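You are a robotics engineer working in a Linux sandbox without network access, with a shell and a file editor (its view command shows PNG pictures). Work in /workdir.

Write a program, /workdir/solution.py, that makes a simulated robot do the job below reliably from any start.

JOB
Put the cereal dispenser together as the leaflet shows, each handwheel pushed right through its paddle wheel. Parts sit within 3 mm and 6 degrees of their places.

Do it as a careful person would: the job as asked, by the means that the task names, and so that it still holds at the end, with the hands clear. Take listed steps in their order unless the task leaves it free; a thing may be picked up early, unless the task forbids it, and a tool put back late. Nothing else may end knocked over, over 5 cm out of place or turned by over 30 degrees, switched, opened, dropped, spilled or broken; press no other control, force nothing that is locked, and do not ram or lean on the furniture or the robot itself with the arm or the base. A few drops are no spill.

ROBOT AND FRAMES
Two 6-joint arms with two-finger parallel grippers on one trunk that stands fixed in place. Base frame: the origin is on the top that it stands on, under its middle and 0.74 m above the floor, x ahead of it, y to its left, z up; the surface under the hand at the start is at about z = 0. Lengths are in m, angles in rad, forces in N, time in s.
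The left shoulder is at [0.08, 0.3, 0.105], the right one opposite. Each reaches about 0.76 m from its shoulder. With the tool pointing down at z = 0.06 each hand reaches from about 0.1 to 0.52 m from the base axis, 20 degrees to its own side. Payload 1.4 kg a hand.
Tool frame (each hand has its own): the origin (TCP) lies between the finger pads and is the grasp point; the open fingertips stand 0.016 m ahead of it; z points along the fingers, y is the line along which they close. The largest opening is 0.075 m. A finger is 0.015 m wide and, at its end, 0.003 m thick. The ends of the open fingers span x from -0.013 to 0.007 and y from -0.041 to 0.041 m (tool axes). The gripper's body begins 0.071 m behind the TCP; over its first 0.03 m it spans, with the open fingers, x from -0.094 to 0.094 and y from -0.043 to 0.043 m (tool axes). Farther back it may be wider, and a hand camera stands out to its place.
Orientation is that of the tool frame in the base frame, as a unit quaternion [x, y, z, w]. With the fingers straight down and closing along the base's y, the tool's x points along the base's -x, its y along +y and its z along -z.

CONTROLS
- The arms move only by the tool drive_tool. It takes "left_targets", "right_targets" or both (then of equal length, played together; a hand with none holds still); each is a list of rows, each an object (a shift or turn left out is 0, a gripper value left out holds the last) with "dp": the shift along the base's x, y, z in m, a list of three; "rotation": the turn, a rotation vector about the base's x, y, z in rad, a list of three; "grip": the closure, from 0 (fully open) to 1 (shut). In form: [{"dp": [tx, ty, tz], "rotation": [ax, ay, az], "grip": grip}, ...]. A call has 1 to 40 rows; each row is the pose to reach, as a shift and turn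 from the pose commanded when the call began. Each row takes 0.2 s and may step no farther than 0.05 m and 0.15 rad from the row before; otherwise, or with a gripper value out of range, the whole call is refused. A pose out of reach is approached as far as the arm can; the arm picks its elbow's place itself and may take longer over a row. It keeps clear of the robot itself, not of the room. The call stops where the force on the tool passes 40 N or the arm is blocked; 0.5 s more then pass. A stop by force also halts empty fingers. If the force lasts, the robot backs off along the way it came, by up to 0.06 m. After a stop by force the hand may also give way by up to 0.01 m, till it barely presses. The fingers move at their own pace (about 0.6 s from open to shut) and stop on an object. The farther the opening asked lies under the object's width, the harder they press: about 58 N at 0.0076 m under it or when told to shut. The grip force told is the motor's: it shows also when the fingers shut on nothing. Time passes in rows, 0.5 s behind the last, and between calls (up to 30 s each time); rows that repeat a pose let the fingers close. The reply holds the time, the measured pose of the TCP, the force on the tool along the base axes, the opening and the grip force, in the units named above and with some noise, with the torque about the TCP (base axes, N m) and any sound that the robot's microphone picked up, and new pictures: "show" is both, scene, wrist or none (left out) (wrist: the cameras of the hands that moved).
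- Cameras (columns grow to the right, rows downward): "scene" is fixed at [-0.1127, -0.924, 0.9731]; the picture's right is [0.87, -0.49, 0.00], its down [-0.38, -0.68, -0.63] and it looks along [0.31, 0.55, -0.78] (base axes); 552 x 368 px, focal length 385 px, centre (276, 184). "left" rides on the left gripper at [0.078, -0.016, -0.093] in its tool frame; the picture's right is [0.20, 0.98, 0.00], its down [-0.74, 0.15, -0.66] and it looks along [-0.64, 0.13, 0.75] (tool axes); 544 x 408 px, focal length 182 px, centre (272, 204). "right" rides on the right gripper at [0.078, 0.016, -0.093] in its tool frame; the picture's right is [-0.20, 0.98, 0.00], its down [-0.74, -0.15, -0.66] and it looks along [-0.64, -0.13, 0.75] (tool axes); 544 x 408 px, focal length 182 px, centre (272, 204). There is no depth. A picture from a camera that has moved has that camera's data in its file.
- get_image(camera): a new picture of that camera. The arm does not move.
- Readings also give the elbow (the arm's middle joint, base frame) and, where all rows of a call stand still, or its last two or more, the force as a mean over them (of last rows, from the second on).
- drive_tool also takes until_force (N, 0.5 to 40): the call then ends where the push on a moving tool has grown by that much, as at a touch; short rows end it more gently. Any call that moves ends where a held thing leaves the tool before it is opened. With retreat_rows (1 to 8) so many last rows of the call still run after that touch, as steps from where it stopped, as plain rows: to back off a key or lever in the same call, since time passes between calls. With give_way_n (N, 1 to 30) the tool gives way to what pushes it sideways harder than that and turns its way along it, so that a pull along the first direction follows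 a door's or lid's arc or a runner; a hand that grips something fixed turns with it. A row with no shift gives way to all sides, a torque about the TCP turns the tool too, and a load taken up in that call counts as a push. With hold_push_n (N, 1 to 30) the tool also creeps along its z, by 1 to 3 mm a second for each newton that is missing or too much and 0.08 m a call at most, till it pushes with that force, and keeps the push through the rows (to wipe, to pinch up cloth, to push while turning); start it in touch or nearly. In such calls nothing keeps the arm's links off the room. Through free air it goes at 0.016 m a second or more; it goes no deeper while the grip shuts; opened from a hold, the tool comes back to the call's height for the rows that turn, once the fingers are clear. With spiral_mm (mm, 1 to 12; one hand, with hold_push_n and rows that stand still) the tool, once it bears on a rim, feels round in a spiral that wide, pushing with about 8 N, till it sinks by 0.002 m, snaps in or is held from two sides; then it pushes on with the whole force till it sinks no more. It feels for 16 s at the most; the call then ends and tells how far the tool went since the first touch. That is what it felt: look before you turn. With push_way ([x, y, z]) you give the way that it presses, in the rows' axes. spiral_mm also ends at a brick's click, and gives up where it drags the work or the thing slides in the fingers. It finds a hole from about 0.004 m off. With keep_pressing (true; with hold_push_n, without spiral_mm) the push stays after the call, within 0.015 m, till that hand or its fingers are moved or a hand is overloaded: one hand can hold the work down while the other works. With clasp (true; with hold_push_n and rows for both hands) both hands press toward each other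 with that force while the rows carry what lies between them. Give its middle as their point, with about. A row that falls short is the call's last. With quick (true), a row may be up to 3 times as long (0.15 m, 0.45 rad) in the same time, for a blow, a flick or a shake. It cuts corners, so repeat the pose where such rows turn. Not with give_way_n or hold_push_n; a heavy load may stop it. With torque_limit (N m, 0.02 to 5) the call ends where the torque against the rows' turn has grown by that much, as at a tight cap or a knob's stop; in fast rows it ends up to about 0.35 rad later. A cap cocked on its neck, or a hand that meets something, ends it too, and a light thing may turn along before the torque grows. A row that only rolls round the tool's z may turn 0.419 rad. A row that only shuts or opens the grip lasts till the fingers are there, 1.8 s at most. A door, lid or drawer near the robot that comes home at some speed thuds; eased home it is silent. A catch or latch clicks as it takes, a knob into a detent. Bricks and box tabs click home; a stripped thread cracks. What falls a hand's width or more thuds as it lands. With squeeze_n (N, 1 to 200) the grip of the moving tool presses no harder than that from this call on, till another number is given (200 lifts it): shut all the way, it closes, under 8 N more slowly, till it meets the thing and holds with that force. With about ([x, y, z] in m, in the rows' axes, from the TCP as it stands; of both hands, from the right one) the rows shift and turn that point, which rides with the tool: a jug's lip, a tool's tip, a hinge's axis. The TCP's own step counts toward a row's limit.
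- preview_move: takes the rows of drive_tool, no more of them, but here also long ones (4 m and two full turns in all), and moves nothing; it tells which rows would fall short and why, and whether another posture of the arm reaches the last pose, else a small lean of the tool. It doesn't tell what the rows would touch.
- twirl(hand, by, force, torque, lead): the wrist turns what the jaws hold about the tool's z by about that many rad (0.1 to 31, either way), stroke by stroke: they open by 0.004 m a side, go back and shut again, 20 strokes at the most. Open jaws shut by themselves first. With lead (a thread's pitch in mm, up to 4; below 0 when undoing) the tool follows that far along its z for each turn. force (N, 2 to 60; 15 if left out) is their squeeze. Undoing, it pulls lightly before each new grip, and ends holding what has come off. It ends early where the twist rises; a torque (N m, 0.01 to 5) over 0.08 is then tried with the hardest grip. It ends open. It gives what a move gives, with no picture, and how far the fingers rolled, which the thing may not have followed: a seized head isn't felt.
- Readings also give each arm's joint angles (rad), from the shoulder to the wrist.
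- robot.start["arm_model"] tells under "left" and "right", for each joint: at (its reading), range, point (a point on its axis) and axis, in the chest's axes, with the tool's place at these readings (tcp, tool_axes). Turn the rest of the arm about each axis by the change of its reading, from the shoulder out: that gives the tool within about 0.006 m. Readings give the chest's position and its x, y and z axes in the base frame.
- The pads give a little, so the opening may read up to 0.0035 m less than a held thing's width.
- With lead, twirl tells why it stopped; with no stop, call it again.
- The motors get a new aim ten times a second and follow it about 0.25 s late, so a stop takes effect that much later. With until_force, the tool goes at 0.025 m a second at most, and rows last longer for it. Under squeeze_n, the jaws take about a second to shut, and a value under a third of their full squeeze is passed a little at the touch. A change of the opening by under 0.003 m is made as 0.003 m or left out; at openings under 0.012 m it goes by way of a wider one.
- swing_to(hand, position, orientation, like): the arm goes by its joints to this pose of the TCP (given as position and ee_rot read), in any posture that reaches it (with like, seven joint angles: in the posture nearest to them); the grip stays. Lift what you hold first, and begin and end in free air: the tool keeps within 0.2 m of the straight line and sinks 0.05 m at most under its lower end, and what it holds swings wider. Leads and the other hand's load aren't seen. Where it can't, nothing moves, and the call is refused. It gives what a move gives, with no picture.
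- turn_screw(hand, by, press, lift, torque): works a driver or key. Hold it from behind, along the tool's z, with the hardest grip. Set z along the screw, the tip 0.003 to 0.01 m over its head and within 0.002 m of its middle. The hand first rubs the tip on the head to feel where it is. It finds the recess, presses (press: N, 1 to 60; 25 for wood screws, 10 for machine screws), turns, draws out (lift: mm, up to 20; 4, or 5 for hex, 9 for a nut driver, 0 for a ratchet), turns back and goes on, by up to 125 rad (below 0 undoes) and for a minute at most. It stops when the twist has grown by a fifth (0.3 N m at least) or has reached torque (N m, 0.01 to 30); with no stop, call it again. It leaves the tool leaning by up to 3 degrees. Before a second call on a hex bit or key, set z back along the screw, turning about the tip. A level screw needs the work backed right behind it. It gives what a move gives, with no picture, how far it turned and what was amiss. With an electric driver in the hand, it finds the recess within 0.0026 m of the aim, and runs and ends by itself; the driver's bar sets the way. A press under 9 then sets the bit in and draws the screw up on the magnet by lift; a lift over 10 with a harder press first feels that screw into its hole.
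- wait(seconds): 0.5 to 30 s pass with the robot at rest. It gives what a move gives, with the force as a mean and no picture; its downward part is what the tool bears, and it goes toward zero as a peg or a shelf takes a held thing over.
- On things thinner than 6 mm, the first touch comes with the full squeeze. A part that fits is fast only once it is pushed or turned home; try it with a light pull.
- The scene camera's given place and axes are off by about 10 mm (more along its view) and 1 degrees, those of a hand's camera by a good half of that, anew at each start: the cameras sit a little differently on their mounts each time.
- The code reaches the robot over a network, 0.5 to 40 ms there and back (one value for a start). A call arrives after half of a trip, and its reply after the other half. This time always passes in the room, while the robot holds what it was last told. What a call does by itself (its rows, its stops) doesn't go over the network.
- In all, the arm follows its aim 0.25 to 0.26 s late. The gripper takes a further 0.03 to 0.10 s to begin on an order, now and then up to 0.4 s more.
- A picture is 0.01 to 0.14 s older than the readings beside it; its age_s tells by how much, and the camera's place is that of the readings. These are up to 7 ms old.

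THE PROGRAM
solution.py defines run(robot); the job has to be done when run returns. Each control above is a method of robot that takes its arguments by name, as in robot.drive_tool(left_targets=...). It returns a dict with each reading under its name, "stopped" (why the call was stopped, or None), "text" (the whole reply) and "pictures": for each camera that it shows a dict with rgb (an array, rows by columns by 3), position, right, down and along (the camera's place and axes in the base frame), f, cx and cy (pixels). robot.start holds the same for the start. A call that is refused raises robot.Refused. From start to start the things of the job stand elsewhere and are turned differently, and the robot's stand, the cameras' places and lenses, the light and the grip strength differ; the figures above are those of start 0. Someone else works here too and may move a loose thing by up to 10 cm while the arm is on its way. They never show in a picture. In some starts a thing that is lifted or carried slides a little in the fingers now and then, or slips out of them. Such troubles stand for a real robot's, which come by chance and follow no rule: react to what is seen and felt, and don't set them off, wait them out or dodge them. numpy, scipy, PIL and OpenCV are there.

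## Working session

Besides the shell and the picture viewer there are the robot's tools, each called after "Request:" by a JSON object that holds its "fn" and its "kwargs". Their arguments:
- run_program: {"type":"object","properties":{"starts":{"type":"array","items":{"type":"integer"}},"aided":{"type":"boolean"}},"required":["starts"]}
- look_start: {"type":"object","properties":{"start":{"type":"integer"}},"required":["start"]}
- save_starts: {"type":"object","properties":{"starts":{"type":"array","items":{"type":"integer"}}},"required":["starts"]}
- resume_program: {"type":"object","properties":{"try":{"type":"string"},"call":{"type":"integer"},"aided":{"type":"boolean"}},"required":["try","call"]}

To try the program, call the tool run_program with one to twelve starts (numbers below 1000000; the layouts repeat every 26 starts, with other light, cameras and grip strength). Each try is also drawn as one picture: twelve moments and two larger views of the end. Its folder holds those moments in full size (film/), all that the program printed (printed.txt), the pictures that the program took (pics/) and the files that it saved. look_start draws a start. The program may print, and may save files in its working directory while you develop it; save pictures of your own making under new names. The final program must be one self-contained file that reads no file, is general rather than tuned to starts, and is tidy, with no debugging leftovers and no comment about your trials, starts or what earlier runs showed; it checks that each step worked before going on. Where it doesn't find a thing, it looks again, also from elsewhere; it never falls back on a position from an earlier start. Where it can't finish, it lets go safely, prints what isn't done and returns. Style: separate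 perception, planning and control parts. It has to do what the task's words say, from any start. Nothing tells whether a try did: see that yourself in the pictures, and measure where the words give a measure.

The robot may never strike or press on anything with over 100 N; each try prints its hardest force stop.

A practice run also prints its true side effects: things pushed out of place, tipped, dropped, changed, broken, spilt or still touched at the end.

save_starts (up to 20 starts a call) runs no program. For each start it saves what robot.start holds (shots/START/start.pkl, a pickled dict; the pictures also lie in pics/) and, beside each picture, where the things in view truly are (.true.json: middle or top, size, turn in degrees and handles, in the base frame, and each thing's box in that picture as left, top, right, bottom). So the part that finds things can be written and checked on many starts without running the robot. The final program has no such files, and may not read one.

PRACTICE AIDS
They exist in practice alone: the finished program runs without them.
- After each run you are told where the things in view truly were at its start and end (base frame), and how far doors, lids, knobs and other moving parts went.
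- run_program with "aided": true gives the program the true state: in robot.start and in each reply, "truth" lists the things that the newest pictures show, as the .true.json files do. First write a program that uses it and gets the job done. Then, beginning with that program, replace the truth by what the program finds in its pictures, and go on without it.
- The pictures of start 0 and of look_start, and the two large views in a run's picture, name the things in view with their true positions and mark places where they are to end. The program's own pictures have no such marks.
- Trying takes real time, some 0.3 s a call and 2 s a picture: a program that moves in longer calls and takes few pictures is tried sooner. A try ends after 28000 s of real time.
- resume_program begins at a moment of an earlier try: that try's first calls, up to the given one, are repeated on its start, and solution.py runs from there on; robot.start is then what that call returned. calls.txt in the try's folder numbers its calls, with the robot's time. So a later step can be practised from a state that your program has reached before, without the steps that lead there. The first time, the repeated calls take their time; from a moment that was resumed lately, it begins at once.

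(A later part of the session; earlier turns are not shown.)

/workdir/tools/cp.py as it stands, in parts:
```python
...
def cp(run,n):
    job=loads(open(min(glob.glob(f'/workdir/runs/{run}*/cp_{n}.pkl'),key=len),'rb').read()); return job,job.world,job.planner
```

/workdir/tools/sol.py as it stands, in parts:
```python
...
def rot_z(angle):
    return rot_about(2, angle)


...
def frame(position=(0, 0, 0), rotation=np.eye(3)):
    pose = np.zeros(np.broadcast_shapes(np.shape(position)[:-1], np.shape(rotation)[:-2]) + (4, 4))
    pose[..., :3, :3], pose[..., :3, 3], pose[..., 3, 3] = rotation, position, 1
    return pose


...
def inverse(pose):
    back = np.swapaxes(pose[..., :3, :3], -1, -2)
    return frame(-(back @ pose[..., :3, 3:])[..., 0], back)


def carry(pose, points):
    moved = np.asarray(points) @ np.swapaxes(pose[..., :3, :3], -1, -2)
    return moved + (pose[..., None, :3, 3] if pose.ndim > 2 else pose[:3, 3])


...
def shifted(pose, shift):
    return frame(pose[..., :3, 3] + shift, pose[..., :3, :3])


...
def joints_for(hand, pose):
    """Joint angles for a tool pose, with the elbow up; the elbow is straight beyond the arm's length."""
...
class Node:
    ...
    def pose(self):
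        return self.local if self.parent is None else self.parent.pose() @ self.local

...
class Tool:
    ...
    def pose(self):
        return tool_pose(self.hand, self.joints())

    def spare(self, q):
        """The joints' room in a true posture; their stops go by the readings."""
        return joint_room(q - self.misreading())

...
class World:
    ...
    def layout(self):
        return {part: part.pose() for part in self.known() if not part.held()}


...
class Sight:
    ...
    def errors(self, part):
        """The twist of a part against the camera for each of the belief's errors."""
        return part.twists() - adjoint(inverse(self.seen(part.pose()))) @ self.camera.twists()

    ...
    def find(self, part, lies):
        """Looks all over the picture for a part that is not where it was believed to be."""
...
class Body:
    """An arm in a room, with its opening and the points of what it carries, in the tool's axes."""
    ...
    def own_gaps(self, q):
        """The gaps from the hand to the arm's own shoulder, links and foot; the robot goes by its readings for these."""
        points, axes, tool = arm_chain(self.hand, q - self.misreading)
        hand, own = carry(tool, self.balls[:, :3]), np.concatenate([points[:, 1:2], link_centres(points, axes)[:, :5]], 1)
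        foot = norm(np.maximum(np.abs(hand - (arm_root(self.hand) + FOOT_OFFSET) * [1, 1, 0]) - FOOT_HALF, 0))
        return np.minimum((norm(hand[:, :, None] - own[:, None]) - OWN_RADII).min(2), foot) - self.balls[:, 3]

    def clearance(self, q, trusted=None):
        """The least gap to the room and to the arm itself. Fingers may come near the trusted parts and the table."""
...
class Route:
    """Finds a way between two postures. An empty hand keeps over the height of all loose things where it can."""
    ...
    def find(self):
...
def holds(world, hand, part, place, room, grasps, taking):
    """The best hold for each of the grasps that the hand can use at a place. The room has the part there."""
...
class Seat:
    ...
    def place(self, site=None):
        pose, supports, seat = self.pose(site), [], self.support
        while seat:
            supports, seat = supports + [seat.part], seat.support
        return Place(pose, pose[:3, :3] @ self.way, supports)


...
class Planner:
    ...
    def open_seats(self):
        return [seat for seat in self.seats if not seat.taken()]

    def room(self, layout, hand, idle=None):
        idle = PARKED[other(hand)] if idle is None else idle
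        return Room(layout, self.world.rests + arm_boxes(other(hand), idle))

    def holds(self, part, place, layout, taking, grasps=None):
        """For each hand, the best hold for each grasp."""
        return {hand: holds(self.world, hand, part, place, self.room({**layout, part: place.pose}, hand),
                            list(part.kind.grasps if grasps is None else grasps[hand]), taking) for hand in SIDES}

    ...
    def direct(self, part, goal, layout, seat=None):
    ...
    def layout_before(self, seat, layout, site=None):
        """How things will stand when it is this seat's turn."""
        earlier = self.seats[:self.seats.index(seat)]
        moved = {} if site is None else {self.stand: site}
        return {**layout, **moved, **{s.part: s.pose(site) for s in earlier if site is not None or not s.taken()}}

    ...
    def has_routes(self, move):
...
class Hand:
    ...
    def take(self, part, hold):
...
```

View /workdir/runs/030_start7/film.png

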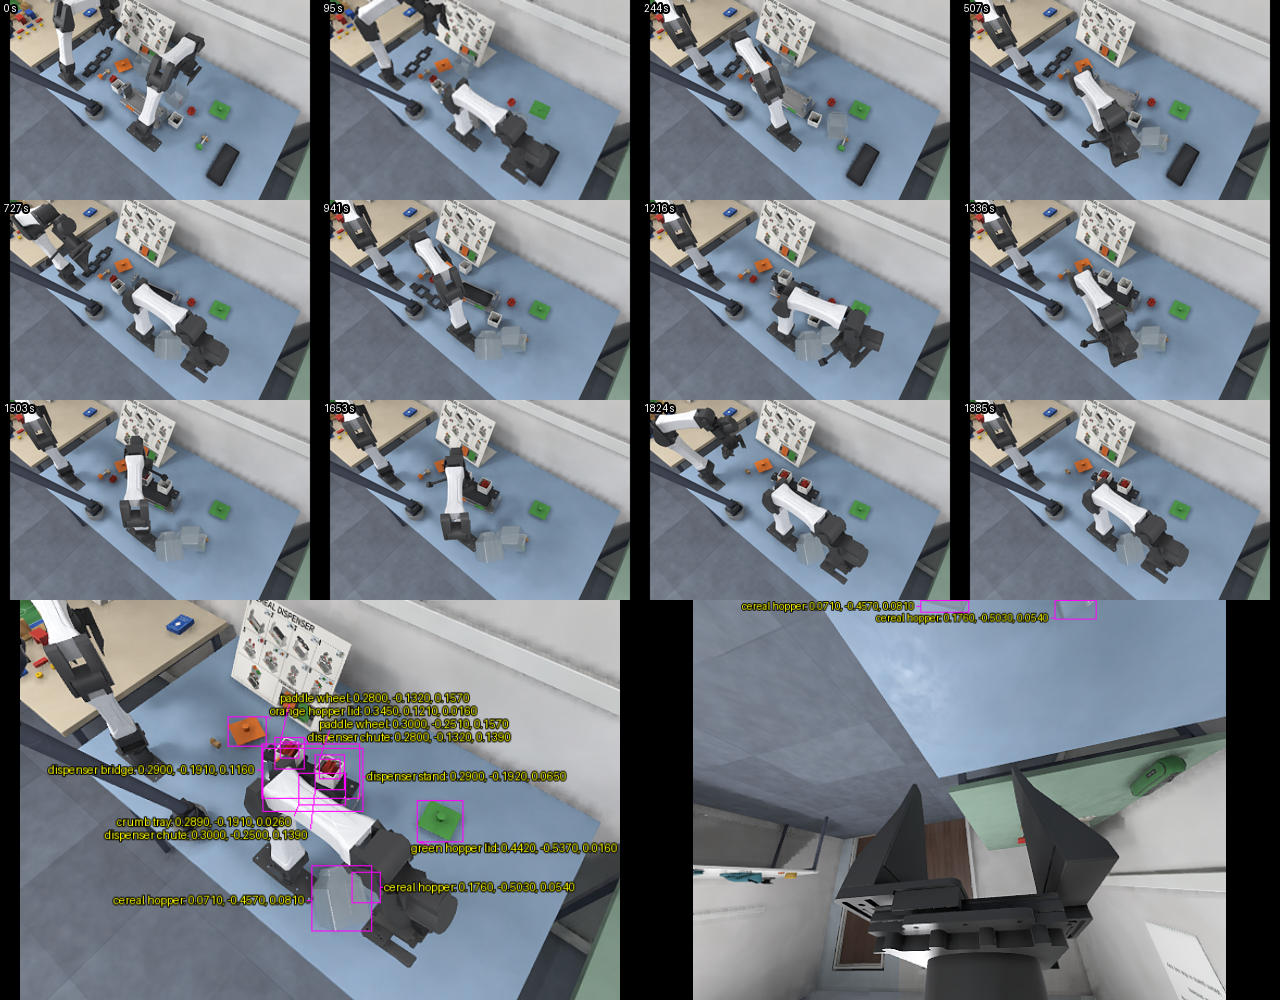

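```bash
cd /workdir && X='glide err|CHECKPOINT|plan 0|misfit|circle' W=200 N=75 tools/lg 030_start7 0 250
```

```text
/workdir/runs/030_start7
 0 0 look scene +st 0.54/206 +tr 0.73/102 +br 0.72/139 +ch 0.58/70 +pawh 0.45/59 +orha 0.58/24 +orli 0.73/65 +pawh 0.40/55 +grha 0.65/31 +grli 0.72/72
 0 0 look left 
 0 0 look right !pawh 0.05/207 +ho 0.53/455
 4 9 look left +pawh 0.50/74 +ch 0.47/117 !pawh 0.26/123 +ho 0.46/147
 6 12 look left 
 9 19 look right +ho 0.41/108
 11 22 look right !ho 0.21/218
 13 25 look right 
 15 28 look right 
 17 30 look scene 
 17 30 MOVE hopper right 2.7 [ 0.3 -0.48] [-17. -11. 114. 56. 86. -12.] [-46. -5. 109. 55. 89. -1.] plan 7s
 19 40 look right ho 0.48/364
 21 44 look right ho 0.47/414
 23 49 grip 0 -> 2.6
 25 51 look right ho 0.46/419
 27 53 look scene 
 28 53 look right ho 0.47/419 !grha 0.51/96
 30 56 look right ho 0.44/426 !grli 0.05/65
 33 62 grip 15 -> 14.6
 35 64 look right !ho 0.07/375
 35 64 DONE hopper T [289.6 82.1 53. ] yaw -55 tilt 70 z [-0.014, 0.12] bel [-29. 50. 12.] st [0.191, -0.196]
 37 66 LOST hopper right [ 313. -468. 65.] T [290.6 82.1 53. ] yaw -55 tilt 70 z [-0.014, 0.12] bel [-30. 50. 12.] st [0.191, -0.196]
 37 66 look right !ho 0.13/268
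 39 70 look right 
 41 75 look right 
 43 78 look right 
 44 78 look scene 
 47 87 FOUND hopper left [467. 89. 65.] T [-168.4 193.1 65. ] yaw 15 tilt 0 z [0.0, 0.13] bel [-134. 75. -0.] st [0.191, -0.196]
 47 87 look left +ho 0.38/229
 49 90 look left !ho 0.19/243
 51 96 LOST hopper left [467. 89. 65.] T [-168.4 193.1 65. ] yaw 15 tilt 0 z [0.0, 0.13] bel [-134. 74. -0.] st [0.191, -0.196]
 51 96 look left !ho 0.22/177
 54 106 look right 
 55 106 look scene 
 58 116 look left 
 61 127 look right 
 64 138 look left !tr 0.25/74
 67 146 look right 
 68 146 look scene 
 71 155 look left 
 74 167 look right 
 74 167 MOVE stand right 0.2 [ 0.28 -0.18] [ 56. -3. 113. 63. 98. 58.] [49. 10. 99. 62. 96. 40.] plan 7s
 76 169 look right st 0.46/627
 78 173 look right st 0.45/800
 81 183 grip 0 -> 18.0
 83 184 look right st 0.43/671
102 205 look right st 0.44/639
104 208 grip 30 -> 30.0
106 212 look right st 0.45/844
106 212 DONE stand T [ 0. 0. 65.] yaw 0 tilt 0 z [0.0, 0.13] bel [ 0. -0. 2.] st [0.254, -0.178]
109 224 look left 
111 230 look left 
114 241 look right 
116 244 look right 
117 244 look scene 
119 247 look right 
122 258 look left 
124 263 look left 
126 266 FOUND hopper left [ 254. -479. 65.] T [310.3 -2.2 53. ] yaw -59 tilt 70 z [-0.014, 0.12] bel [-17. -4. 12.] st [0.254, -0.178]
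126 266 look left +ho 0.42/137
127 266 look scene 
130 275 look right !ho 0.22/311 !grha 0.11/43
133 284 look left +ho 0.37/150 !grha 0.00/0
136 293 look right 
138 296 look right !ho 0.14/109
139 296 look scene 
141 300 look right !ho 0.25/18 !grli 0.06/117
143 304 LOST hopper right [ 394. -842. 65.] T [310.3 -2.2 53. ] yaw -59 tilt 70 z [-0.014, 0.12] bel [349. 128. 11.] st [0.254, -0.178]
143 304 look right !ho 0.21/190
143 304 MOVE hopper right 4.2 [ 0.1 -0.5] [33. 19. 81. 60. 97. 19.] [-93. -22. 121. 61. 81. -24.] plan 13s
145 315 look right ho 0.50/424
147 319 look right ho 0.44/420
149 325 grip 0 -> 2.6
151 327 look right ho 0.39/412
153 332 look scene 
```

```bash
cd /workdir && cat tools/relook.py tools/raw.py tools/hist.py; export OMP_NUM_THREADS=1; python3 tools/relook.py 030_start7 27,28,30,35 1.2
```

```text
"""relook.py run n[,n..] [scale] [box] : redo looks offline and draw them"""
exec(open('/workdir/tools/dev.py').read())
def load(run,n):
    f=glob.glob(f'/workdir/runs/{run}/look_{n}_*.pkl')[-1] if str(n).isdigit() else f'/workdir/runs/{run}/look_{n}.pkl'
    r=loads(open(f,'rb').read())
    if r[2]['rgb'].ndim<3: r[2]['rgb']=cv2.imdecode(r[2]['rgb'],1)
    return r
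def redo(run,n):
    W,cam,pic,watched,T=load(run,n); tried={}; fol=Sight.follow
    def fol2(s,part,w):
        f=fol(s,part,w); tried[part]=f; return f
    Sight.follow=fol2; s=Eyes(None,W).study(cam,pic,watched); Sight.follow=fol
    tried.update(s.fits); return W,s,tried,watched,T
if __name__=='__main__':
    run=min(glob.glob('/workdir/runs/%s*'%sys.argv[1]),key=len).split('/')[-1]; ims=[]
    sc=float(sys.argv[3]) if len(sys.argv)>3 else 1
    box=None if len(sys.argv)<5 else 'fit' if sys.argv[4]=='fit' else [int(v) for v in sys.argv[4].split(',')]
    for n in sys.argv[2].split(','):
        W,s,tried,watched,T=redo(run,n)
        print(n,' '.join('%s%s %.2f/%d'%('' if p in s.fits else '!',short(p),f.support,f.size) for p,f in tried.items() if f.size))
        fs=[f for p,f in tried.items() if box!='fit' or p is watched[0]]
        ims.append(draw(s.view,fs if not os.environ.get('RAW') or box=='fit' else [],sc,box,text=n))
    sheet(ims,int(os.environ.get('COLS',min(len(ims),3 if sc!=1 else 2))))
"""raw.py run n,n scale x0,y0,x1,y1 (in the upright picture) [gain] : contrast-stretched crops"""
exec(open('/workdir/tools/relook.py').read().split("if __name__")[0])
run=min(glob.glob('/workdir/runs/%s*'%sys.argv[1]),key=len).split('/')[-1]; ims=[]; sc=float(sys.argv[3]); b=[int(v) for v in sys.argv[4].split(',')]; g=float(sys.argv[5]) if len(sys.argv)>5 else 1
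for n in sys.argv[2].split(','):
    W,cam,pic,w,T=load(run,n); im=pic['rgb']
    if cam!='scene': im=im[::-1,::-1]
    im=im[b[1]:b[3],b[0]:b[2]].astype(np.float32)
    if g!=1: im=cv2.GaussianBlur(im,(0,0),.6); im=(im-np.median(im.reshape(-1,3),0))*g+128
    im=cv2.resize(np.clip(im,0,255).astype(np.uint8),None,fx=sc,fy=sc,interpolation=cv2.INTER_CUBIC); cv2.putText(im,n,(3,14),0,.5,(0,255,255),1,cv2.LINE_AA); ims.append(im)
sheet(ims,int(os.environ.get('COLS',2)))
"""hist.py run name a b : belief (before each look) against truth for one kind, base frame"""
exec(open('/workdir/tools/replay.py').read().split("\nif __name__")[0])
run,name,a,b=sys.argv[1],sys.argv[2],int(sys.argv[3]),int(sys.argv[4]); last=None
for n,cam in looks(run):
    if a<=n<=b:
        W,cam,pic,w,T=load(run,'%d_%s'%(n,cam)); line=[]
        for p in W.parts:
            if name in p.name and p.known:
                t=min([t for t in T or [] if TN.get(t['name'])==p.name],key=lambda t:norm(t['centre']-p.middle()),default=None)
                if t: line.append((np.array(t['centre'])/MM,(p.middle()-t['centre'])/MM,t['yaw'],t['tilt']))
        key=np.concatenate([np.r_[l[0],l[1]] for l in line]) if line else None
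        if key is not None and (last is None or len(last)!=len(key) or np.abs(key-last).max()>5):
            print(n,cam,' | '.join('true %s yaw %d tilt %d err %s'%(l[0].round(),l[2],l[3],l[1].round()) for l in line)); last=key
27 br 0.73/142 tr 0.72/103 grli 0.70/72 orli 0.71/65 ch 0.59/71 grha 0.64/31 ch 0.54/46 orha 0.57/25 pawh 0.45/32 pawh 0.45/27 st 0.48/111
28 ch 0.72/76 tr 0.58/110 grli 0.56/139 !grha 0.51/96 ho 0.47/419
30 tr 0.65/196 !grli 0.05/65 grha 0.57/88 ho 0.44/426
35 tr 0.67/187 grli 0.59/137 grha 0.41/87 !ho 0.07/375
```

View /workdir/view/a.png

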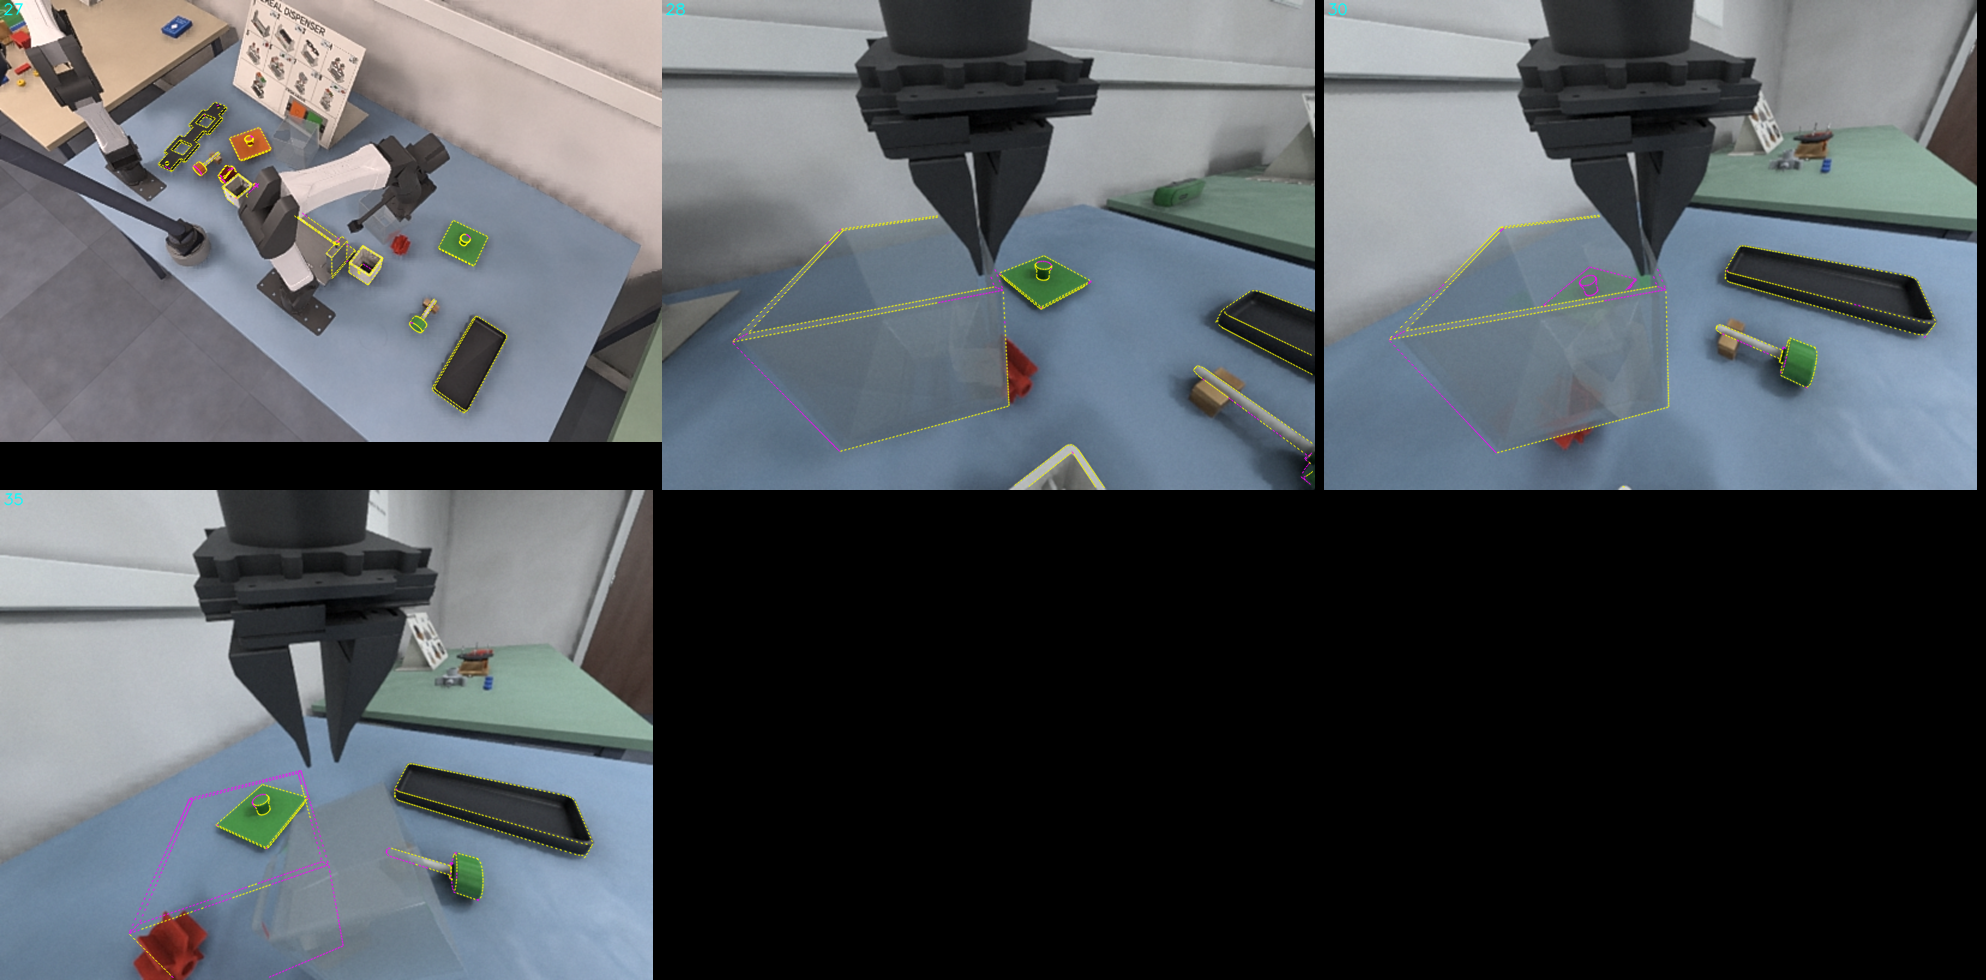

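```bash
cd /workdir && export OMP_NUM_THREADS=1; python3 tools/hist.py 030_start7 paddle 0 40;  python3 tools/hist.py 030_start7 hopper 0 40; python3 tools/hist.py 030_start7 green 0 40; X=XXX tools/lg 030_start7 25 37
```

```text
0 left true [ 332. -417.   19.] yaw -79 tilt 90 err [-16.  -7.  -0.] | true [219.  85.  19.] yaw -77 tilt 90 err [-23.  -2.  -0.]
0 right true [ 332. -417.   19.] yaw -79 tilt 90 err [-1. -6. -0.] | true [219.  85.  19.] yaw -77 tilt 90 err [-0.  2. -0.]
6 left true [219.  85.  19.] yaw -77 tilt 90 err [ 5. -2. -0.] | true [219.  85.  19.] yaw -77 tilt 90 err [ 2. -1. -0.]
4 left true [ 325. -318.   65.] yaw -94 tilt 0 err [-4. -5.  0.]
6 left true [ 325. -318.   65.] yaw -94 tilt 0 err [-4. -9. -0.] | true [387. -31.  65.] yaw -76 tilt 0 err [ 6. -6. -0.]
11 right true [ 325. -318.   65.] yaw -94 tilt 0 err [ -6. -10.   0.] | true [387. -31.  65.] yaw -76 tilt 0 err [ 5. -9. -0.] | true [387. -31.  65.] yaw -76 tilt 0 err [-73. 244.  -0.]
19 right true [ 325. -318.   65.] yaw -94 tilt 0 err [ -5. -10.   0.] | true [387. -31.  65.] yaw -76 tilt 0 err [  5. -10.  -0.]
25 right true [ 323. -318.   85.] yaw -93 tilt 0 err [ -4. -10.   1.] | true [387. -31.  65.] yaw -76 tilt 0 err [ 5. -9. -0.]
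27 scene true [ 337. -358.   88.] yaw -102 tilt 3 err [ -4. -12.   0.] | true [387. -31.  65.] yaw -76 tilt 0 err [ 5. -9. -0.]
30 right true [ 314. -452.  100.] yaw -132 tilt 5 err [ -9. -14.  -1.] | true [387. -31.  65.] yaw -76 tilt 0 err [ 5. -9. -0.]
35 right true [ 268. -487.   53.] yaw -146 tilt 70 err [45. 19. 12.] | true [387. -31.  65.] yaw -76 tilt 0 err [ 5. -9. -0.]
39 right true [387. -31.  65.] yaw -76 tilt 0 err [ 5. -9. -0.]
0 left true [ 217. -562.   17.] yaw -90 tilt 90 err [-14.  -9.  -0.] | true [ 442. -537.   16.] yaw -83 tilt 0 err [-15.  -7.   0.]
0 right true [ 217. -562.   17.] yaw -90 tilt 90 err [-2. -7. -0.] | true [ 442. -537.   16.] yaw -83 tilt 0 err [-2. -9.  0.]
6 left true [ 217. -562.   17.] yaw -90 tilt 90 err [-8. -9. -0.] | true [ 442. -537.   16.] yaw -83 tilt 0 err [ -9. -14.  -0.]
/workdir/runs/030_start7
 25 51 look right ho 0.46/419
 27 53 look scene 
 28 53 look right ho 0.47/419 !grha 0.51/96
 30 56 look right ho 0.44/426 !grli 0.05/65
 31 60 glide err [ 2.9 10.2 26.4] [ 0.7 -4.5 0.7] F [-4.7, 0.4, 17.1]
 33 62 grip 15 -> 14.6
 34 64 glide err [-1. -1.9 -0.8] [-0.9 0.1 -0.1] F [-1.0, 1.0, -2.8]
 35 64 look right !ho 0.07/375
 35 64 DONE hopper T [289.6 82.1 53. ] yaw -55 tilt 70 z [-0.014, 0.12] bel [-29. 50. 12.] st [0.191, -0.196]
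 35 64 CHECKPOINT 
 37 66 LOST hopper right [ 313. -468. 65.] T [290.6 82.1 53. ] yaw -55 tilt 70 z [-0.014, 0.12] bel [-30. 50. 12.] st [0.191, -0.196]
 37 66 look right !ho 0.13/268
```

```bash
cd /workdir && X='CHECKPOINT|plan 0|circle' W=200 N=40 tools/lg 030_start10 88 116; X='CHECKPOINT|plan 0|circle' W=200 N=40 tools/lg 030_start20 500 525
```

```text
/workdir/runs/030_start10
 88 192 look right tr 0.81/168 !pawh 0.00/0
 88 192 misfit@0 0.9 0.1 [-0. 0.8 -0.2 -0.1 0.3 -0.1]
 88 192 verify tr True 0.26
 88 192 misfit@0 0.9 0.1 [-0. 0.8 -0.2 -0.1 0.3 -0.1]
 90 199 look right tr 0.65/162
 90 199 misfit@0 1.2 0.0 [-0.1 0.8 -0.2 -0. 0.2 -0.2]
 90 199 misfit@0 1.2 0.0 [-0.1 0.8 -0.2 -0. 0.2 -0.2]
 90 199 DONE tray [-0.1 0.8 -0.2 -0. 0.2 -0.2] T [ 0. 0. 26.] yaw 180 tilt 0 z [0.016, 0.036] bel [-0. 1. -0.] st [0.281, -0.296]
 92 205 look right 
 92 205 MOVE bridge right 7.0 seat [ 72. 47. 61. 61. 108. 78.] [ -6. -15. 115. 78. 70. -86.] plan 1s
 94 214 look right br 0.64/476
 96 218 look right br 0.58/527
 97 223 glide err [ 0.5 -0.8 0.1] [0.1 0.1 0.3] F [0.1, 3.9, 0.8]
 98 223 look right br 0.58/515
 99 228 glide err [0.6 1.7 3.4] [0.5 0. 0. ] F [0.7, 5.9, 0.5]
100 232 glide err [0. 3.5 3.1] [ 0.6 -0.1 0.2] F [0.6, 2.9, 0.3]
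101 233 grip 0 -> 36.0
102 237 TEXT stopped in row 15 (right hand): the held thing left the tool; the commanded pose is now the measured one stopped in row 15 (right hand): the held thing left the tool; the commanded pose i
102 237 TROUBLE the right arm stopped: stopped in row 15 (right hand): the held thing left the tool; the commanded pose is now the measured one T [-456.2 -117.8 6. ] yaw 91 tilt 0 z [0.0, 0.012] bel [
103 237 look right br 0.58/500
104 237 look right br 0.58/500
105 237 look scene !ch 0.04/71 !pawh 0.01/65
108 248 look right 
111 256 look left 
113 262 FOUND bridge left [224. 164. 6.] T [-449.5 -121.8 6. ] yaw 94 tilt 0 z [0.0, 0.012] bel [-2. 0. -0.] st [0.281, -0.296]
113 262 look left +br 0.67/350
113 262 MOVE bridge right 8.0 seat [ 72. 44. 65. 58. 108. 75.] [ -6. -15. 115. 78. 70. -86.] plan 3s
116 276 look right br 0.63/478
/workdir/runs/030_start20
500 955 glide err [4.1 1.7 3.9] [ 0.5 -1.3 -0.2] F [0.0, 0.9, -1.1]
501 955 look right orli 0.57/215
501 955 misfit@0 1.0 -0.2 [ 0.5 0.9 -0.4 -0.2 -0.3 -0. ]
501 955 verify orli True 0.36
501 955 misfit@0 1.0 -0.2 [ 0.5 0.9 -0.4 -0.2 -0.3 -0. ]
503 959 look right orli 0.58/282 !pawh 0.00/0
503 959 misfit@0 0.9 -0.2 [ 0.6 0.5 -0.4 -0. -0.3 0.1]
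503 959 misfit@0 0.9 -0.2 [ 0.6 0.5 -0.4 -0. -0.3 0.1]
503 959 DONE orange lid [ 0.6 0.5 -0.4 -0. -0.3 0.1] T [-59. 1.1 305. ] yaw 0 tilt 0 z [0.289, 0.321] bel [ 0. -0. -1.] st [0.304, -0.246]
505 964 look right grli 0.59/211
507 968 look right grli 0.50/307
508 972 glide err [-0.1 0.2 1.4] [-0.3 -0.2 0.2] F [1.3, -1.8, -0.6]
509 973 grip 0 -> 22.7
510 976 glide err [-1.4 0.9 -4.1] [ 0.5 0.6 -0.1] F [0.7, -0.5, -0.9]
511 976 look right grli 0.48/282
512 979 TEXT stopped in row 6 (right hand): the held thing left the tool; the commanded pose is now the measured one heard: thud | stopped in row 6 (right hand): the held thing left the tool; the comm
512 979 TROUBLE the right arm stopped: stopped in row 6 (right hand): the held thing left the tool; the commanded pose is now the measured one T [373.7 100. 34. ] yaw -29 tilt 0 z [0.017, 0.05] bel [-
513 979 look right !grli 0.01/284
514 979 look right !grli 0.01/284
515 979 look scene !pawh 0.00/0
517 983 FOUND green lid right [ 434. -608. 16.] T [376.9 105.9 16. ] yaw -31 tilt 0 z [0.0, 0.032] bel [-1. -1. 1.] st [0.304, -0.246]
517 983 look right !pawh 0.00/0 +grli 0.66/138
519 986 look right grli 0.56/218
521 990 look right grli 0.54/320
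522 996 glide err [ 0.5 -0.4 -0.3] [ 0. -0. -0.] F [0.5, -1.5, -0.1]
523 997 grip 0 -> 22.7
524 1001 glide err [-2.9 3.2 -6.4] [ 0.9 0.9 -0.1] F [0.0, -0.2, -2.2]
525 1001 look right grli 0.42/298
```

```bash
cd /workdir && X='CHECKPOINT|plan 0|circle|glide' W=200 N=60 tools/lg 030_start10 300 390
```

```text
/workdir/runs/030_start10
300 623 misfit@0 1.6 -1.1 [-1.2 1.2 1.1 -0.2 -0.4 0.2]
301 623 look left orha 0.53/25
301 623 misfit@0 1.2 -1.6 [-0.9 1.7 0.4 -0.3 -0.3 0.4]
303 625 grip 47 -> 47.4
305 629 look left orha 0.37/28
305 629 verify orha True 0.08
305 629 DONE orange handwheel [-0.2 0. -0.2 0.1 -2.7 -0.2] T [-60.1 -10.5 157. ] yaw -6 tilt 91 z [0.135, 0.179] bel [1. 0. 0.] st [0.281, -0.296]
305 629 MOVE green handwheel right 3.5 [ 0.18 -0.54] [-69. 29. 88. 61. 89. -67.] [-64. 5. 121. 52. 90. 3.] plan 4s
309 647 look right grha 0.62/32
311 651 look right grha 0.69/78
314 660 grip 0 -> 33.3
316 663 look right grha 0.58/60
318 665 look scene 
319 665 look right grha 0.64/60
321 668 look right grha 0.62/62
324 673 grip 47 -> 47.4
326 675 look right grha 0.67/78
326 675 DONE green handwheel T [248.6 -41.6 17. ] yaw -57 tilt 90 z [0.0, 0.035] bel [ 2. -1. 0.] st [0.281, -0.296]
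326 675 MOVE green handwheel right 3.2 [ 0.18 -0.54] [-64. 5. 121. 52. 90. 3.] [-63. 5. 121. 52. 90. -18.] plan 3s
328 681 look right grha 0.64/78
330 686 grip 0 -> 33.6
332 689 look right grha 0.60/62
334 691 look right grha 0.60/62
337 696 grip 47 -> 47.4
339 699 look right grha 0.68/78
339 699 DONE green handwheel T [247.2 -45.9 17. ] yaw -35 tilt 90 z [-0.002, 0.037] bel [0. 1. 0.] st [0.281, -0.296]
339 699 MOVE green handwheel right 3.2 [ 0.18 -0.54] [-63. 5. 122. 52. 90. -18.] [-64. 5. 121. 52. 90. 3.] plan 3s
341 704 look right grha 0.65/78
344 712 grip 0 -> 33.0
346 714 look right grha 0.60/60
348 716 look right grha 0.61/60
351 721 grip 47 -> 47.1
353 724 look right grha 0.57/78
353 724 DONE green handwheel T [251.5 -47.2 17. ] yaw -57 tilt 90 z [-0.002, 0.036] bel [ 1. -2. 0.] st [0.281, -0.296]
355 728 look right grha 0.69/71
358 736 grip 0 -> 33.0
360 739 look right grha 0.48/49
362 742 look scene 
363 742 look right st 0.44/78 grha 0.52/48
363 742 TROUBLE the right arm finds no clear way T [201.7 -78.4 158. ] yaw -69 tilt 105 z [0.131, 0.186] bel [-0. 1. 2.] st [0.281, -0.296]
364 742 look right grha 0.54/48
365 742 look right grha 0.52/48
366 742 look scene 
366 742 MOVE green handwheel right 5.2 [ 0.18 -0.54] [-40. -37. 124. 68. 117. 32.] [-63. -15. 139. 34. 91. 5.] plan 1s
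368 745 look scene 
369 745 look right grha 0.51/49
371 748 look right grha 0.51/48
374 753 grip 47 -> 47.1
376 755 look right grha 0.62/73
376 755 DONE green handwheel T [248.4 -40.6 17. ] yaw -58 tilt 90 z [-0.004, 0.038] bel [-1. 0. -0.] st [0.281, -0.296]
378 758 look right grha 0.63/72
381 766 grip 0 -> 32.4
383 768 look right grha 0.48/47
385 771 look scene 
386 771 look right st 0.43/79 grha 0.50/47
386 771 TROUBLE the right arm finds no clear way T [201.3 -69.4 153. ] yaw -76 tilt 104 z [0.121, 0.185] bel [-0. 1. 1.] st [0.281, -0.296]
387 771 look right grha 0.51/47
388 771 look right grha 0.51/47
389 771 look scene 
389 771 MOVE green handwheel right 7.0 [ 0.18 -0.54] [-39. -35. 123. 68. 117. 35.] [-63. -15. 139. 35. 91. 5.] plan 1s
```

```bash
cd /workdir && cat tools/cp.py tools/plansim.py; ls runs/030_start10/cp_* | head -30 | xargs -n1 basename | tr '\n' ' '; cat > /tmp/a.py <<'E'
exec(open('/workdir/tools/cp.py').read())
job,W,P=cp('030_start10',305)
seat=P.open_seats()[0]; lay=W.layout(); part=seat.part
print(part.name,P.stand.pose()[:3,3],P.site)
for h,d in P.holds(part,seat.place(),lay,False).items():
    for g,hold in d.items():
        tool=W.tools[h]; q=joints_for(h,np.array([hold.tool,shifted(hold.tool,hold.place.way)]))
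        laden=Body(tool,P.room({p:x for p,x in lay.items() if p is not part},h),g.width,carry(inverse(hold.tool)@hold.place.pose,part.kind.skin))
        print(h,'cost %.1f'%hold.cost,(q/DEG).round(),'spare',tool.spare(q).round(2),'own',(laden.own_gaps(q).min(1)/MM).round(),'clr',(laden.clearance(q)/MM).round(), Route(laden,PARKED[h],q[1]).find() is not None)
for m in P.direct(part,seat.place(),lay,seat): print(m.cost,m.take.cost,m.put.cost,P.has_routes(m))
E
OMP_NUM_THREADS=1 python3 /tmp/a.py
```

```text
exec(open('/workdir/tools/dev.py').read())
def cp(run,n):
    job=loads(open(min(glob.glob(f'/workdir/runs/{run}*/cp_{n}.pkl'),key=len),'rb').read()); return job,job.world,job.planner
exec(open('/workdir/tools/dbg.py').read())
def world_from_truth(n):
    S=pickle.load(open(f'/workdir/shots/{n}/start.pkl','rb')); W=World(S); T={}
    for f in glob.glob(f'/workdir/shots/{n}/pics/*.true.json'):
        for t in json.load(open(f))['things']: T[(t['name'],tuple(t['centre']))]=t
    for t in T.values():
        ps=[p for p in W.parts if p.name==TN.get(t['name']) and not p.known]
        if not ps: continue
        p=ps[0]; R=rot_z(t['yaw']*DEG); p.lay(frame((*t['centre'][:2],0),R)@p.kind.lies[0],1,1)
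        if 'handwheel' in p.name: W.rests.append((p.pose()@at(0,28,-7),(16,7,10)))
    return W
def sim(n,shift=None):
    W=world_from_truth(n); W.drop_spares()
    if len(W.known())<13: print(n,'incomplete',[p.name for p in W.parts if not p.known]); return
    P=Planner(W); st=P.stand.pose()
    for h in SIDES: W.tools[h].q=PARKED[h].copy()
    if shift is not None: P.stand.local=frame((*shift[:2],0),rot_z(shift[2]*DEG)); st=P.stand.pose()
    out='%d (%.2f,%.2f,%.0f):'%(n,st[0,3],st[1,3],np.degrees(np.arctan2(st[1,0],st[0,0]))); T0=time.time()
    for it in range(26):
        if not P.open_seats(): break
        t0=time.time(); mv=P.next_move()
        if mv is None: out+=' STUCK at '+P.open_seats()[0].part.name; break
        nm=''.join(w[0] for w in mv.part.name.split()) if ' ' in mv.part.name else mv.part.name[:2]
        out+=' %s%s%s%.0f'%(nm,'' if mv.seat else '>(%d,%d)'%tuple(mv.put.place.pose[:2,3]*100),mv.take.hand[0].upper(),mv.cost)+('[%.0fs]'%(time.time()-t0) if time.time()-t0>8 else '')
        if mv.seat: mv.part.put(mv.seat.support.part,mv.seat.local,spread(1,1))
        else: mv.part.lay(mv.put.place.pose,1,1)
        mv.part.times_moved+=1

    else: out+=' LOOP'
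    print(out,'%.0fs'%(time.time()-T0),flush=True)
if __name__=='__main__':
    for n in sys.argv[1:]: sim(int(n))
cp_105.pkl cp_142.pkl cp_167.pkl cp_17.pkl cp_191.pkl cp_207.pkl cp_229.pkl cp_265.pkl cp_305.pkl cp_326.pkl cp_339.pkl cp_353.pkl cp_366.pkl cp_376.pkl cp_389.pkl cp_399.pkl cp_412.pkl cp_422.pkl cp_432.pkl cp_439.pkl cp_449.pkl cp_456.pkl cp_465.pkl cp_472.pkl cp_482.pkl cp_489.pkl cp_498.pkl cp_505.pkl cp_515.pkl cp_522.pkl green handwheel [ 0.27 -0.3   0.  ] None
right cost 2.5 [[-20. -32. 117.  76.  87. -10.]
 [-30. -46. 121.  86.  84. -19.]] spare [0.28 0.09] own [40. 20.] clr [-2.  7.] False
2.8565893450754842 0.4057829057153787 2.4508064393601057 False
```

```bash
cd /workdir && cat src/d_parts.py
```

```text
# ======================================================================================
# The parts: how they look, lie and may be held
# ======================================================================================

def turns(rotate, count):
    return turned(rotate(np.arange(count) * 2 * np.pi / count))


class Grasp:
    """The tool's pose in a part's axes, with the width gripped and the opening to come in with.

    A grasp that is only planned keeps the full margins; one that has been made needs just a share of them.
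    """

    def __init__(self, pose, width, opening, cost=0.0, margins=1.0):
        self.pose, self.width, self.opening, self.cost, self.margins = pose, width, opening, cost, margins

    def release(self):
        return min(self.opening, self.width + 13 * MM)


def pinches(spot, depth, width, opening, leans, best_lean=0, cost=0.0):
    """Grasps that close along the spot's y, with the fingertips that far below it, at each lean."""
    tip = np.array([(6, 0, 16), (-3, 0, 16), (-11, 0, 11), (-29, 0, -11), (-65, 0, -51)])
    found = []
    for lean in leans:
        rotation = rot_y(-lean * DEG) @ FINGERS_DOWN
        height = -depth - (tip @ rotation.T)[:, 2].min()
        back = -(rotation @ [-1, 0, 16 - min(depth / 2, 8)])[0]
        found.append(Grasp(spot @ at(back, 0, height, rotation), width * MM, opening * MM, cost + ((lean - best_lean) / 40) ** 2))
    return found


class Kind:
    """What alike parts share.

    Lies are the poses in which such a part rests on the table, and marks are spots of a known colour.
    The fingers may come at it slanted sideways by one of the slants; it then tips up as they close.
    """

    def __init__(self, shape, symmetries, lies, grasps, marks=None, slants=(0,)):
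        self.shape, self.symmetries, self.lies, self.grasps = shape, symmetries, lies, grasps
        self.slants, self.skin = np.array(slants) * DEG, shape.skin()
        corners = shape.triangles.reshape(-1, 3)
        self.middle = (corners.min(0) + corners.max(0)) / 2
        self.radius = norm(corners - self.middle).max()
        self.marks = marks or [(shape.colour, self.middle)]


ACROSS = turned(rot_z(np.pi / 2))
WINDOW_X, PIN_X, HOLE_Z = 60, 128, 51


def stand_kind():
    s = Shape("steel")
    s.block(139.7, 62.1, 3.7, 16, bevel=2.8)
    s.keep_clear(140, 62, 0, 20)
    for side in (-1, 1):
        s.block(8.6, 29, 16, 109.4, at(side * PIN_X), caps=(0, 1), unseen=(0,), bevel=0.8)
        s.loft([(circle(4.9, 12), 109.4), (circle(4.9, 12), 130)], at(side * PIN_X), caps=(0, 1), round_sides=True,
               unseen=(0,), bevel=2)
        s.block(89.4, 1.35, 16, 19.8, at(0, side * 43), caps=(0, 1))
        s.block(1.35, 29.4, 16, 19.8, at(side * 103), caps=(0, 1))
        s.block(27.9, 6.3, 5.1, 16.15, at(side * WINDOW_X, -56), colour="green" if side > 0 else "orange")
        s.keep_clear(8.5, 28.5, 18, 110, side * PIN_X)
        s.keep_clear(5, 5, 110, 130, side * PIN_X)
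    grasps = [g for side in (-1, 1) for turn in turns(rot_z, 2)
              for g in pinches(at(side * PIN_X, 0, 109.5) @ ACROSS @ turn, 35, 17.2, 45, range(-30, 51, 10))]
    marks = [("orange", np.array([-WINDOW_X, -56, 16]) * MM), ("green", np.array([WINDOW_X, -56, 16]) * MM)]
    return Kind(s, turns(rot_z, 1), [at()], grasps, marks)


def tray_kind():
    s = Shape("black")
    outer, inner = square(100, 39.9, 7.1), square(97.6, 37.5, 4.7)
    s.loft([(outer, 0), (outer, 20), (inner, 20), (inner, 2.5)], round_sides=True, soft=(0, 1, 2), unseen=(3,), bevel=(7.5, 1.1, 1.1, 0))
    s.keep_clear(100, 40, 0, 2.5)
    s.keep_walls_clear(100, 40, 2.5, 20)
    grasps = [g for turn in turns(rot_z, 2) for x in (0, -15, 15, -45, 45)
              for g in pinches(at(x, 38.8, 20) @ turn, 14, 2.5, 30, range(-40, 41, 10), 0, (x / 30) ** 2)]
    grasps += [g for turn in turns(rot_z, 2)
               for g in pinches(at(98.5, 0, 20) @ ACROSS @ turn, 14, 2.5, 30, range(-30, 41, 10), 0, 1.5)]
    return Kind(s, turns(rot_z, 2), [at()], grasps, slants=(0, -8, 8, -16, 16))


def bridge_kind():
    s = Shape("black")
    edge = [(-140, -22), (-96, -22), (-96, -36), (-24, -36), (-24, -18), (24, -18), (24, -36), (96, -36), (96, -22), (140, -22)]
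    outline = np.array(edge + [(-x, -y) for x, y in edge])
    s.loft([(outline, -5.8), (outline, 5.8)], solid=False)
    for facing in (-1, 1):
        s.plate(24, 18, 6 * facing, facing=facing)
        for side in (-1, 1):
            s.plate(22, 22, 6 * facing, at(side * 118), facing)
            s.mark(circle(5.5, 12), at(side * PIN_X, 0, 6 * facing, rot_x((1 - facing) * np.pi / 2)))
            for bar in (-1, 1):
                s.plate(36, 6.9, 6 * facing, at(side * WINDOW_X, bar * 29.1), facing)
                s.plate(6.9, 22.2, 6 * facing, at(side * WINDOW_X + bar * 29.1), facing)
    for side in (-1, 1):
        s.loft([(square(22.2, 22.2), 5.8), (square(22.2, 22.2), -5.8)], at(side * WINDOW_X), caps=(1, -1), solid=False)
        s.keep_clear(36, 36, -6, 6, side * WINDOW_X)
        s.keep_clear(22, 22, -6, 6, side * 118)
    s.keep_clear(24, 18, -6, 6)
    symmetries = np.concatenate([turns(rot_z, 2), turns(rot_z, 2) @ turned(rot_x(np.pi))])
    return Kind(s, symmetries, [at(z=6)], pinches(at(z=6), 10.5, 36, 58, range(-30, 31, 10), -10),
                slants=(0, -6, 6, -12, 12))


def chute_kind():
    s = Shape("white")
    outer, inner, spout, bore = square(29, 29, 3.7), square(25.9, 25.9, 0.5), square(20.4, 20.4, 1), square(17.5, 17.5, 0.5)
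    s.loft([(spout, 0), (spout, 16), (outer, 16), (outer, 66), (inner, 66), (inner, 26), (bore, 16), (bore, 0)],
           caps=(0, 0), round_sides=True, unseen=(1, 5, 6))
    for side in (-1, 1):
        s.mark(circle(4.5, 12), at(0, side * 29, HOLE_Z, rot_x(-side * np.pi / 2)))
    s.keep_walls_clear(29, 29, 16, 66)
    s.keep_clear(21, 21, 0, 16)
    grasps = [g for turn in turns(rot_z, 4)[:2] for g in pinches(at(z=66) @ turn, 22, 58, 75, range(-30, 41, 10), 5)]
    return Kind(s, turns(rot_z, 2), [at()], grasps)


def paddle_kind():
    s = Shape("red")
    s.loft([(circle(7.3, 12), -25.3), (circle(7.3, 12), 25.3)], ALONG_Y, round_sides=True)
    for turn in turns(rot_z, 6):
        s.block(6.75, 1.1, -19.25, 19.25, ALONG_Y @ turn @ at(14.05))
    for side in (-1, 1):
        s.mark(circle(4.4, 12), at(0, side * 25.3, 0, rot_x(-side * np.pi / 2)))
    s.keep_clear(12, 25, -19, 19)
    s.keep_clear(21, 19, -3, 3)
    symmetries = np.concatenate([turns(rot_y, 6), turns(rot_y, 6) @ turned(rot_z(np.pi))])
    return Kind(s, symmetries, [at(z=18.7)], pinches(at(z=18.5) @ ACROSS, 11, 22.7, 40, range(-20, 31, 10), 0))


def handwheel_kind(colour):
    s = Shape(colour)
    s.loft([(circle(17), -42.3), (circle(17), -21.4)], ALONG_Y, round_sides=True, bevel=2.6)
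    s.loft([(circle(7, 12), -21.4), (circle(7, 12), -18.7)], ALONG_Y, caps=(0, 1), round_sides=True, unseen=(0,))
    s.loft([(circle(4.07, 12), -18.7), (circle(4.07, 12), 39), (circle(2.7, 12), 42.5)], ALONG_Y, caps=(0, 1),
           round_sides=True, soft=(1, 2), colour="white")
    s.keep_clear(15, 11, -15, 15, 0, -32)
    s.keep_clear(4, 32, -4, 4, 0, 10.5)
    grasps = [g for turn in turns(rot_z, 2)
              for g in pinches(at(0, -34, 5) @ ACROSS @ turn, 11, 34.4, 56, range(-30, 51, 10), 0)]
    return Kind(s, turns(rot_y, 24), [at(z=17)], grasps, [(colour, np.array([0, -32, 0]) * MM)])


def hopper_kind():
    s = Shape("haze", clear=True)
    s.loft([(square(half, half), z) for half, z in ((25.5, 0), (25.5, 11.8), (47.5, 39.5), (47.5, 130), (44.6, 130))], caps=(0, 0))
    s.keep_walls_clear(47.5, 47.5, 30, 130)
    s.keep_clear(28, 28, 0, 30)
    grasps = [g for turn in turns(rot_z, 2) for g in pinches(at(0, 46, 130) @ turn, 24, 2, 30, range(-50, 51, 10), 20)]
    return Kind(s, turns(rot_z, 4), [at()], grasps)


def lid_kind(colour):
    s = Shape(colour)
    plug = square(43.7, 43.7, 3.4)
    s.loft([(plug, 0), (plug, 8.4)], round_sides=True, unseen=(1,), bevel=(1.8, 0))
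    s.block(48.3, 48.3, 8.4, 11.1, bevel=0.3)
    s.loft([(circle(9.2), 11.1), (circle(9.5), 23.5), (circle(11.8), 28.2), (circle(11.8), 32)], caps=(0, 1), round_sides=True,
           soft=(1, 2), bevel=(0, 0, 0, 0.8))
    s.keep_clear(48.5, 48.5, 0, 10)
    s.keep_clear(9, 9, 10, 32)
    grasps = [g for turn in turns(rot_z, 24)[:6] for g in pinches(at(z=32) @ turn, 17, 22, 48, range(-50, 51, 10), 20)]
    return Kind(s, turns(rot_z, 4), [at()], grasps, [(colour, np.array([0, 0, 11]) * MM)])


def finger_shape(hand, opening):
    """The fingers as their camera sees them; the carriage and the body only hide."""
    s, half = Shape("finger"), opening / MM / 2
    for side in (-1, 1):
        root = -67 if side == -SIDES[hand] else -61.5
        rings = [(np.array([(6, 0.3), (6, thick), (6 - wide, thick), (6 - wide, hollow)]) + [0, half], z)
                 for z, wide, thick, hollow in ((root, 85, 23.3, 3.2), (-50.5, 71, 23.8, 3.2), (-10.6, 35.4, 7.3, 0.8),
                                                (11, 16.7, 3.3, 0), (16, 8.9, 2.4, -0.2))]
        s.loft([((ring * [1, side])[::side], z) for ring, z in rings], round_sides=True, soft=(4,), unseen=(0, 1, 2, 3))
    count = len(s.edges)
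    s.block(8, 20, -80, -60.5, at(-2, -SIDES[hand] * (half - 17)))
    s.block(20, 14, -80, -60, at(-70, SIDES[hand] * (half + 10)))
    s.block(47, 49, -100, -70, at(-44))
    s.edges, s.outline_only = s.edges[:count], s.outline_only[:count]
    return s
```

```bash
cd /workdir && cat > /tmp/a.py <<'E'
exec(open('/workdir/tools/cp.py').read())
job,W,P=cp('030_start10',17)
for h in SIDES: W.tools[h].errors[:]=0
for y in (-0.34,-0.30,-0.26,-0.2,-0.14):
  for yaw in (-98,-90,-82):
    out='y %.2f yaw %d:'%(y,yaw)
    for x in (0.26,0.275,0.29,0.305,0.32,0.335):
        site=frame((x,y,0),rot_z(yaw*DEG)); s=''
        for seat in [P.seats[6],P.seats[7]]:
            lay=P.layout_before(seat,{},site); part=seat.part
            hs=sorted([hold for d in P.holds(part,seat.place(site),lay,False).values() for hold in d.values()],key=lambda h:h.cost)
            if not hs: s+=' ----'; continue
            hold=hs[0]; h=hold.hand; tool=W.tools[h]; q=joints_for(h,shifted(hold.tool,hold.place.way))
            laden=Body(tool,P.room({p:x for p,x in lay.items() if p is not part},h),hold.grasp.width,carry(inverse(hold.tool)@hold.place.pose,part.kind.skin))
            ok=Route(laden,PARKED[h],q).find() is not None
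            s+=' %s%.1f%s'%(h[0],hold.cost,'' if ok else '!')
        rest=max(min([hold.cost for d in P.holds(seat.part,seat.place(site),P.layout_before(seat,{},site),False).values() for hold in d.values()]+[9]) for seat in P.seats[8:])
        out+=' |'+s+' %.1f'%rest
    print(out,flush=True)
E
OMP_NUM_THREADS=1 timeout 550 python3 /tmp/a.py
```

```text
y -0.34 yaw -98: | l1.0 r2.4 1.4 | l0.4 r1.9 0.8 | l0.3 r1.0 0.8 | l0.4 r0.6 0.8 | l0.4 r0.6 0.8 | l0.4 r0.6 0.7
y -0.34 yaw -90: | ---- r1.9 2.4 | l1.6 r1.6 1.3 | l0.7 r1.2 0.9 | l0.5 r0.7 0.8 | l0.3 r0.6 0.8 | l0.3 r0.6 0.8
y -0.34 yaw -82: | ---- r1.2 2.9 | ---- r0.9 2.5 | r2.5! r0.7 1.5 | r1.8 r0.7 0.9 | r0.9 r0.7 0.9 | r0.6 r0.6 0.9
y -0.30 yaw -98: | l0.3 ---- 0.9 | l0.3 ---- 0.8 | l0.4 r1.9 0.7 | l0.4 r1.2 0.7 | l0.4 r0.7 0.7 | l0.4 r0.6 0.6
y -0.30 yaw -90: | l0.7 r2.9! 1.3 | l0.3 r2.3 0.8 | l0.3 r1.2 0.8 | l0.3 r0.7 0.8 | l0.3 r0.6 0.8 | l0.3 r0.6 0.7
y -0.30 yaw -82: | ---- r2.3 2.3 | l1.6 r1.7 1.2 | l0.6 r1.3 0.9 | l0.2 r0.8 0.8 | l0.2 r0.6 0.8 | l0.2 r0.6 0.8
y -0.26 yaw -98: | l0.3 ---- 1.2 | l0.4 ---- 0.8 | l0.4 r2.5! 0.8 | l0.4 r1.6 0.7 | l0.4 r0.9 0.7 | l0.4 r0.6 0.7
y -0.26 yaw -90: | l0.3 ---- 0.8 | l0.3 r3.0! 0.7 | l0.3 r2.1 0.7 | l0.3 r1.2 0.7 | l0.3 r0.7 0.7 | l0.3 r0.6 0.6
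y -0.26 yaw -82: | l0.2 r3.4! 0.9 | l0.2 r1.8 0.8 | l0.2 r1.0 0.8 | l0.2 r0.7 0.8 | l0.2 r0.6 0.7 | l0.2 r0.6 0.7
y -0.20 yaw -98: | l0.4 ---- 9.0 | l0.4 l1.9 2.4 | l0.4 l1.8 1.3 | l0.4 l1.1 0.9 | l0.5 r0.7 0.9 | l0.5 r0.6 0.8
y -0.20 yaw -90: | l0.3 ---- 1.5 | l0.3 r2.1 0.9 | l0.3 r1.4 0.8 | l0.3 r0.9 0.8 | l0.3 r0.6 0.8 | l0.4 r0.6 0.7
y -0.20 yaw -82: | l0.2 ---- 0.8 | l0.2 r2.2 0.8 | l0.2 r1.4 0.7 | l0.2 r0.8 0.7 | l0.3 r0.6 0.7 | l0.3 r0.6 0.6
y -0.14 yaw -98: | r0.4 l1.1 2.8 | l0.5 l1.1 1.4 | l0.5 r0.9 0.9 | l0.5 r0.8 0.9 | l0.6 r0.7 0.9 | l0.6 r0.7 0.9
y -0.14 yaw -90: | l0.3 l0.9 0.8 | l0.3 l0.9 0.8 | l0.3 l0.9 1.0 | l0.4 r0.7 0.9 | l0.4 r0.6 0.9 | l0.4 r0.6 0.8
y -0.14 yaw -82: | l0.2 l1.2 0.7 | l0.2 r1.0 0.7 | l0.2 r0.6 0.7 | l0.3 r0.6 0.8 | l0.3 r0.6 0.8 | l0.3 r0.6 0.8
```

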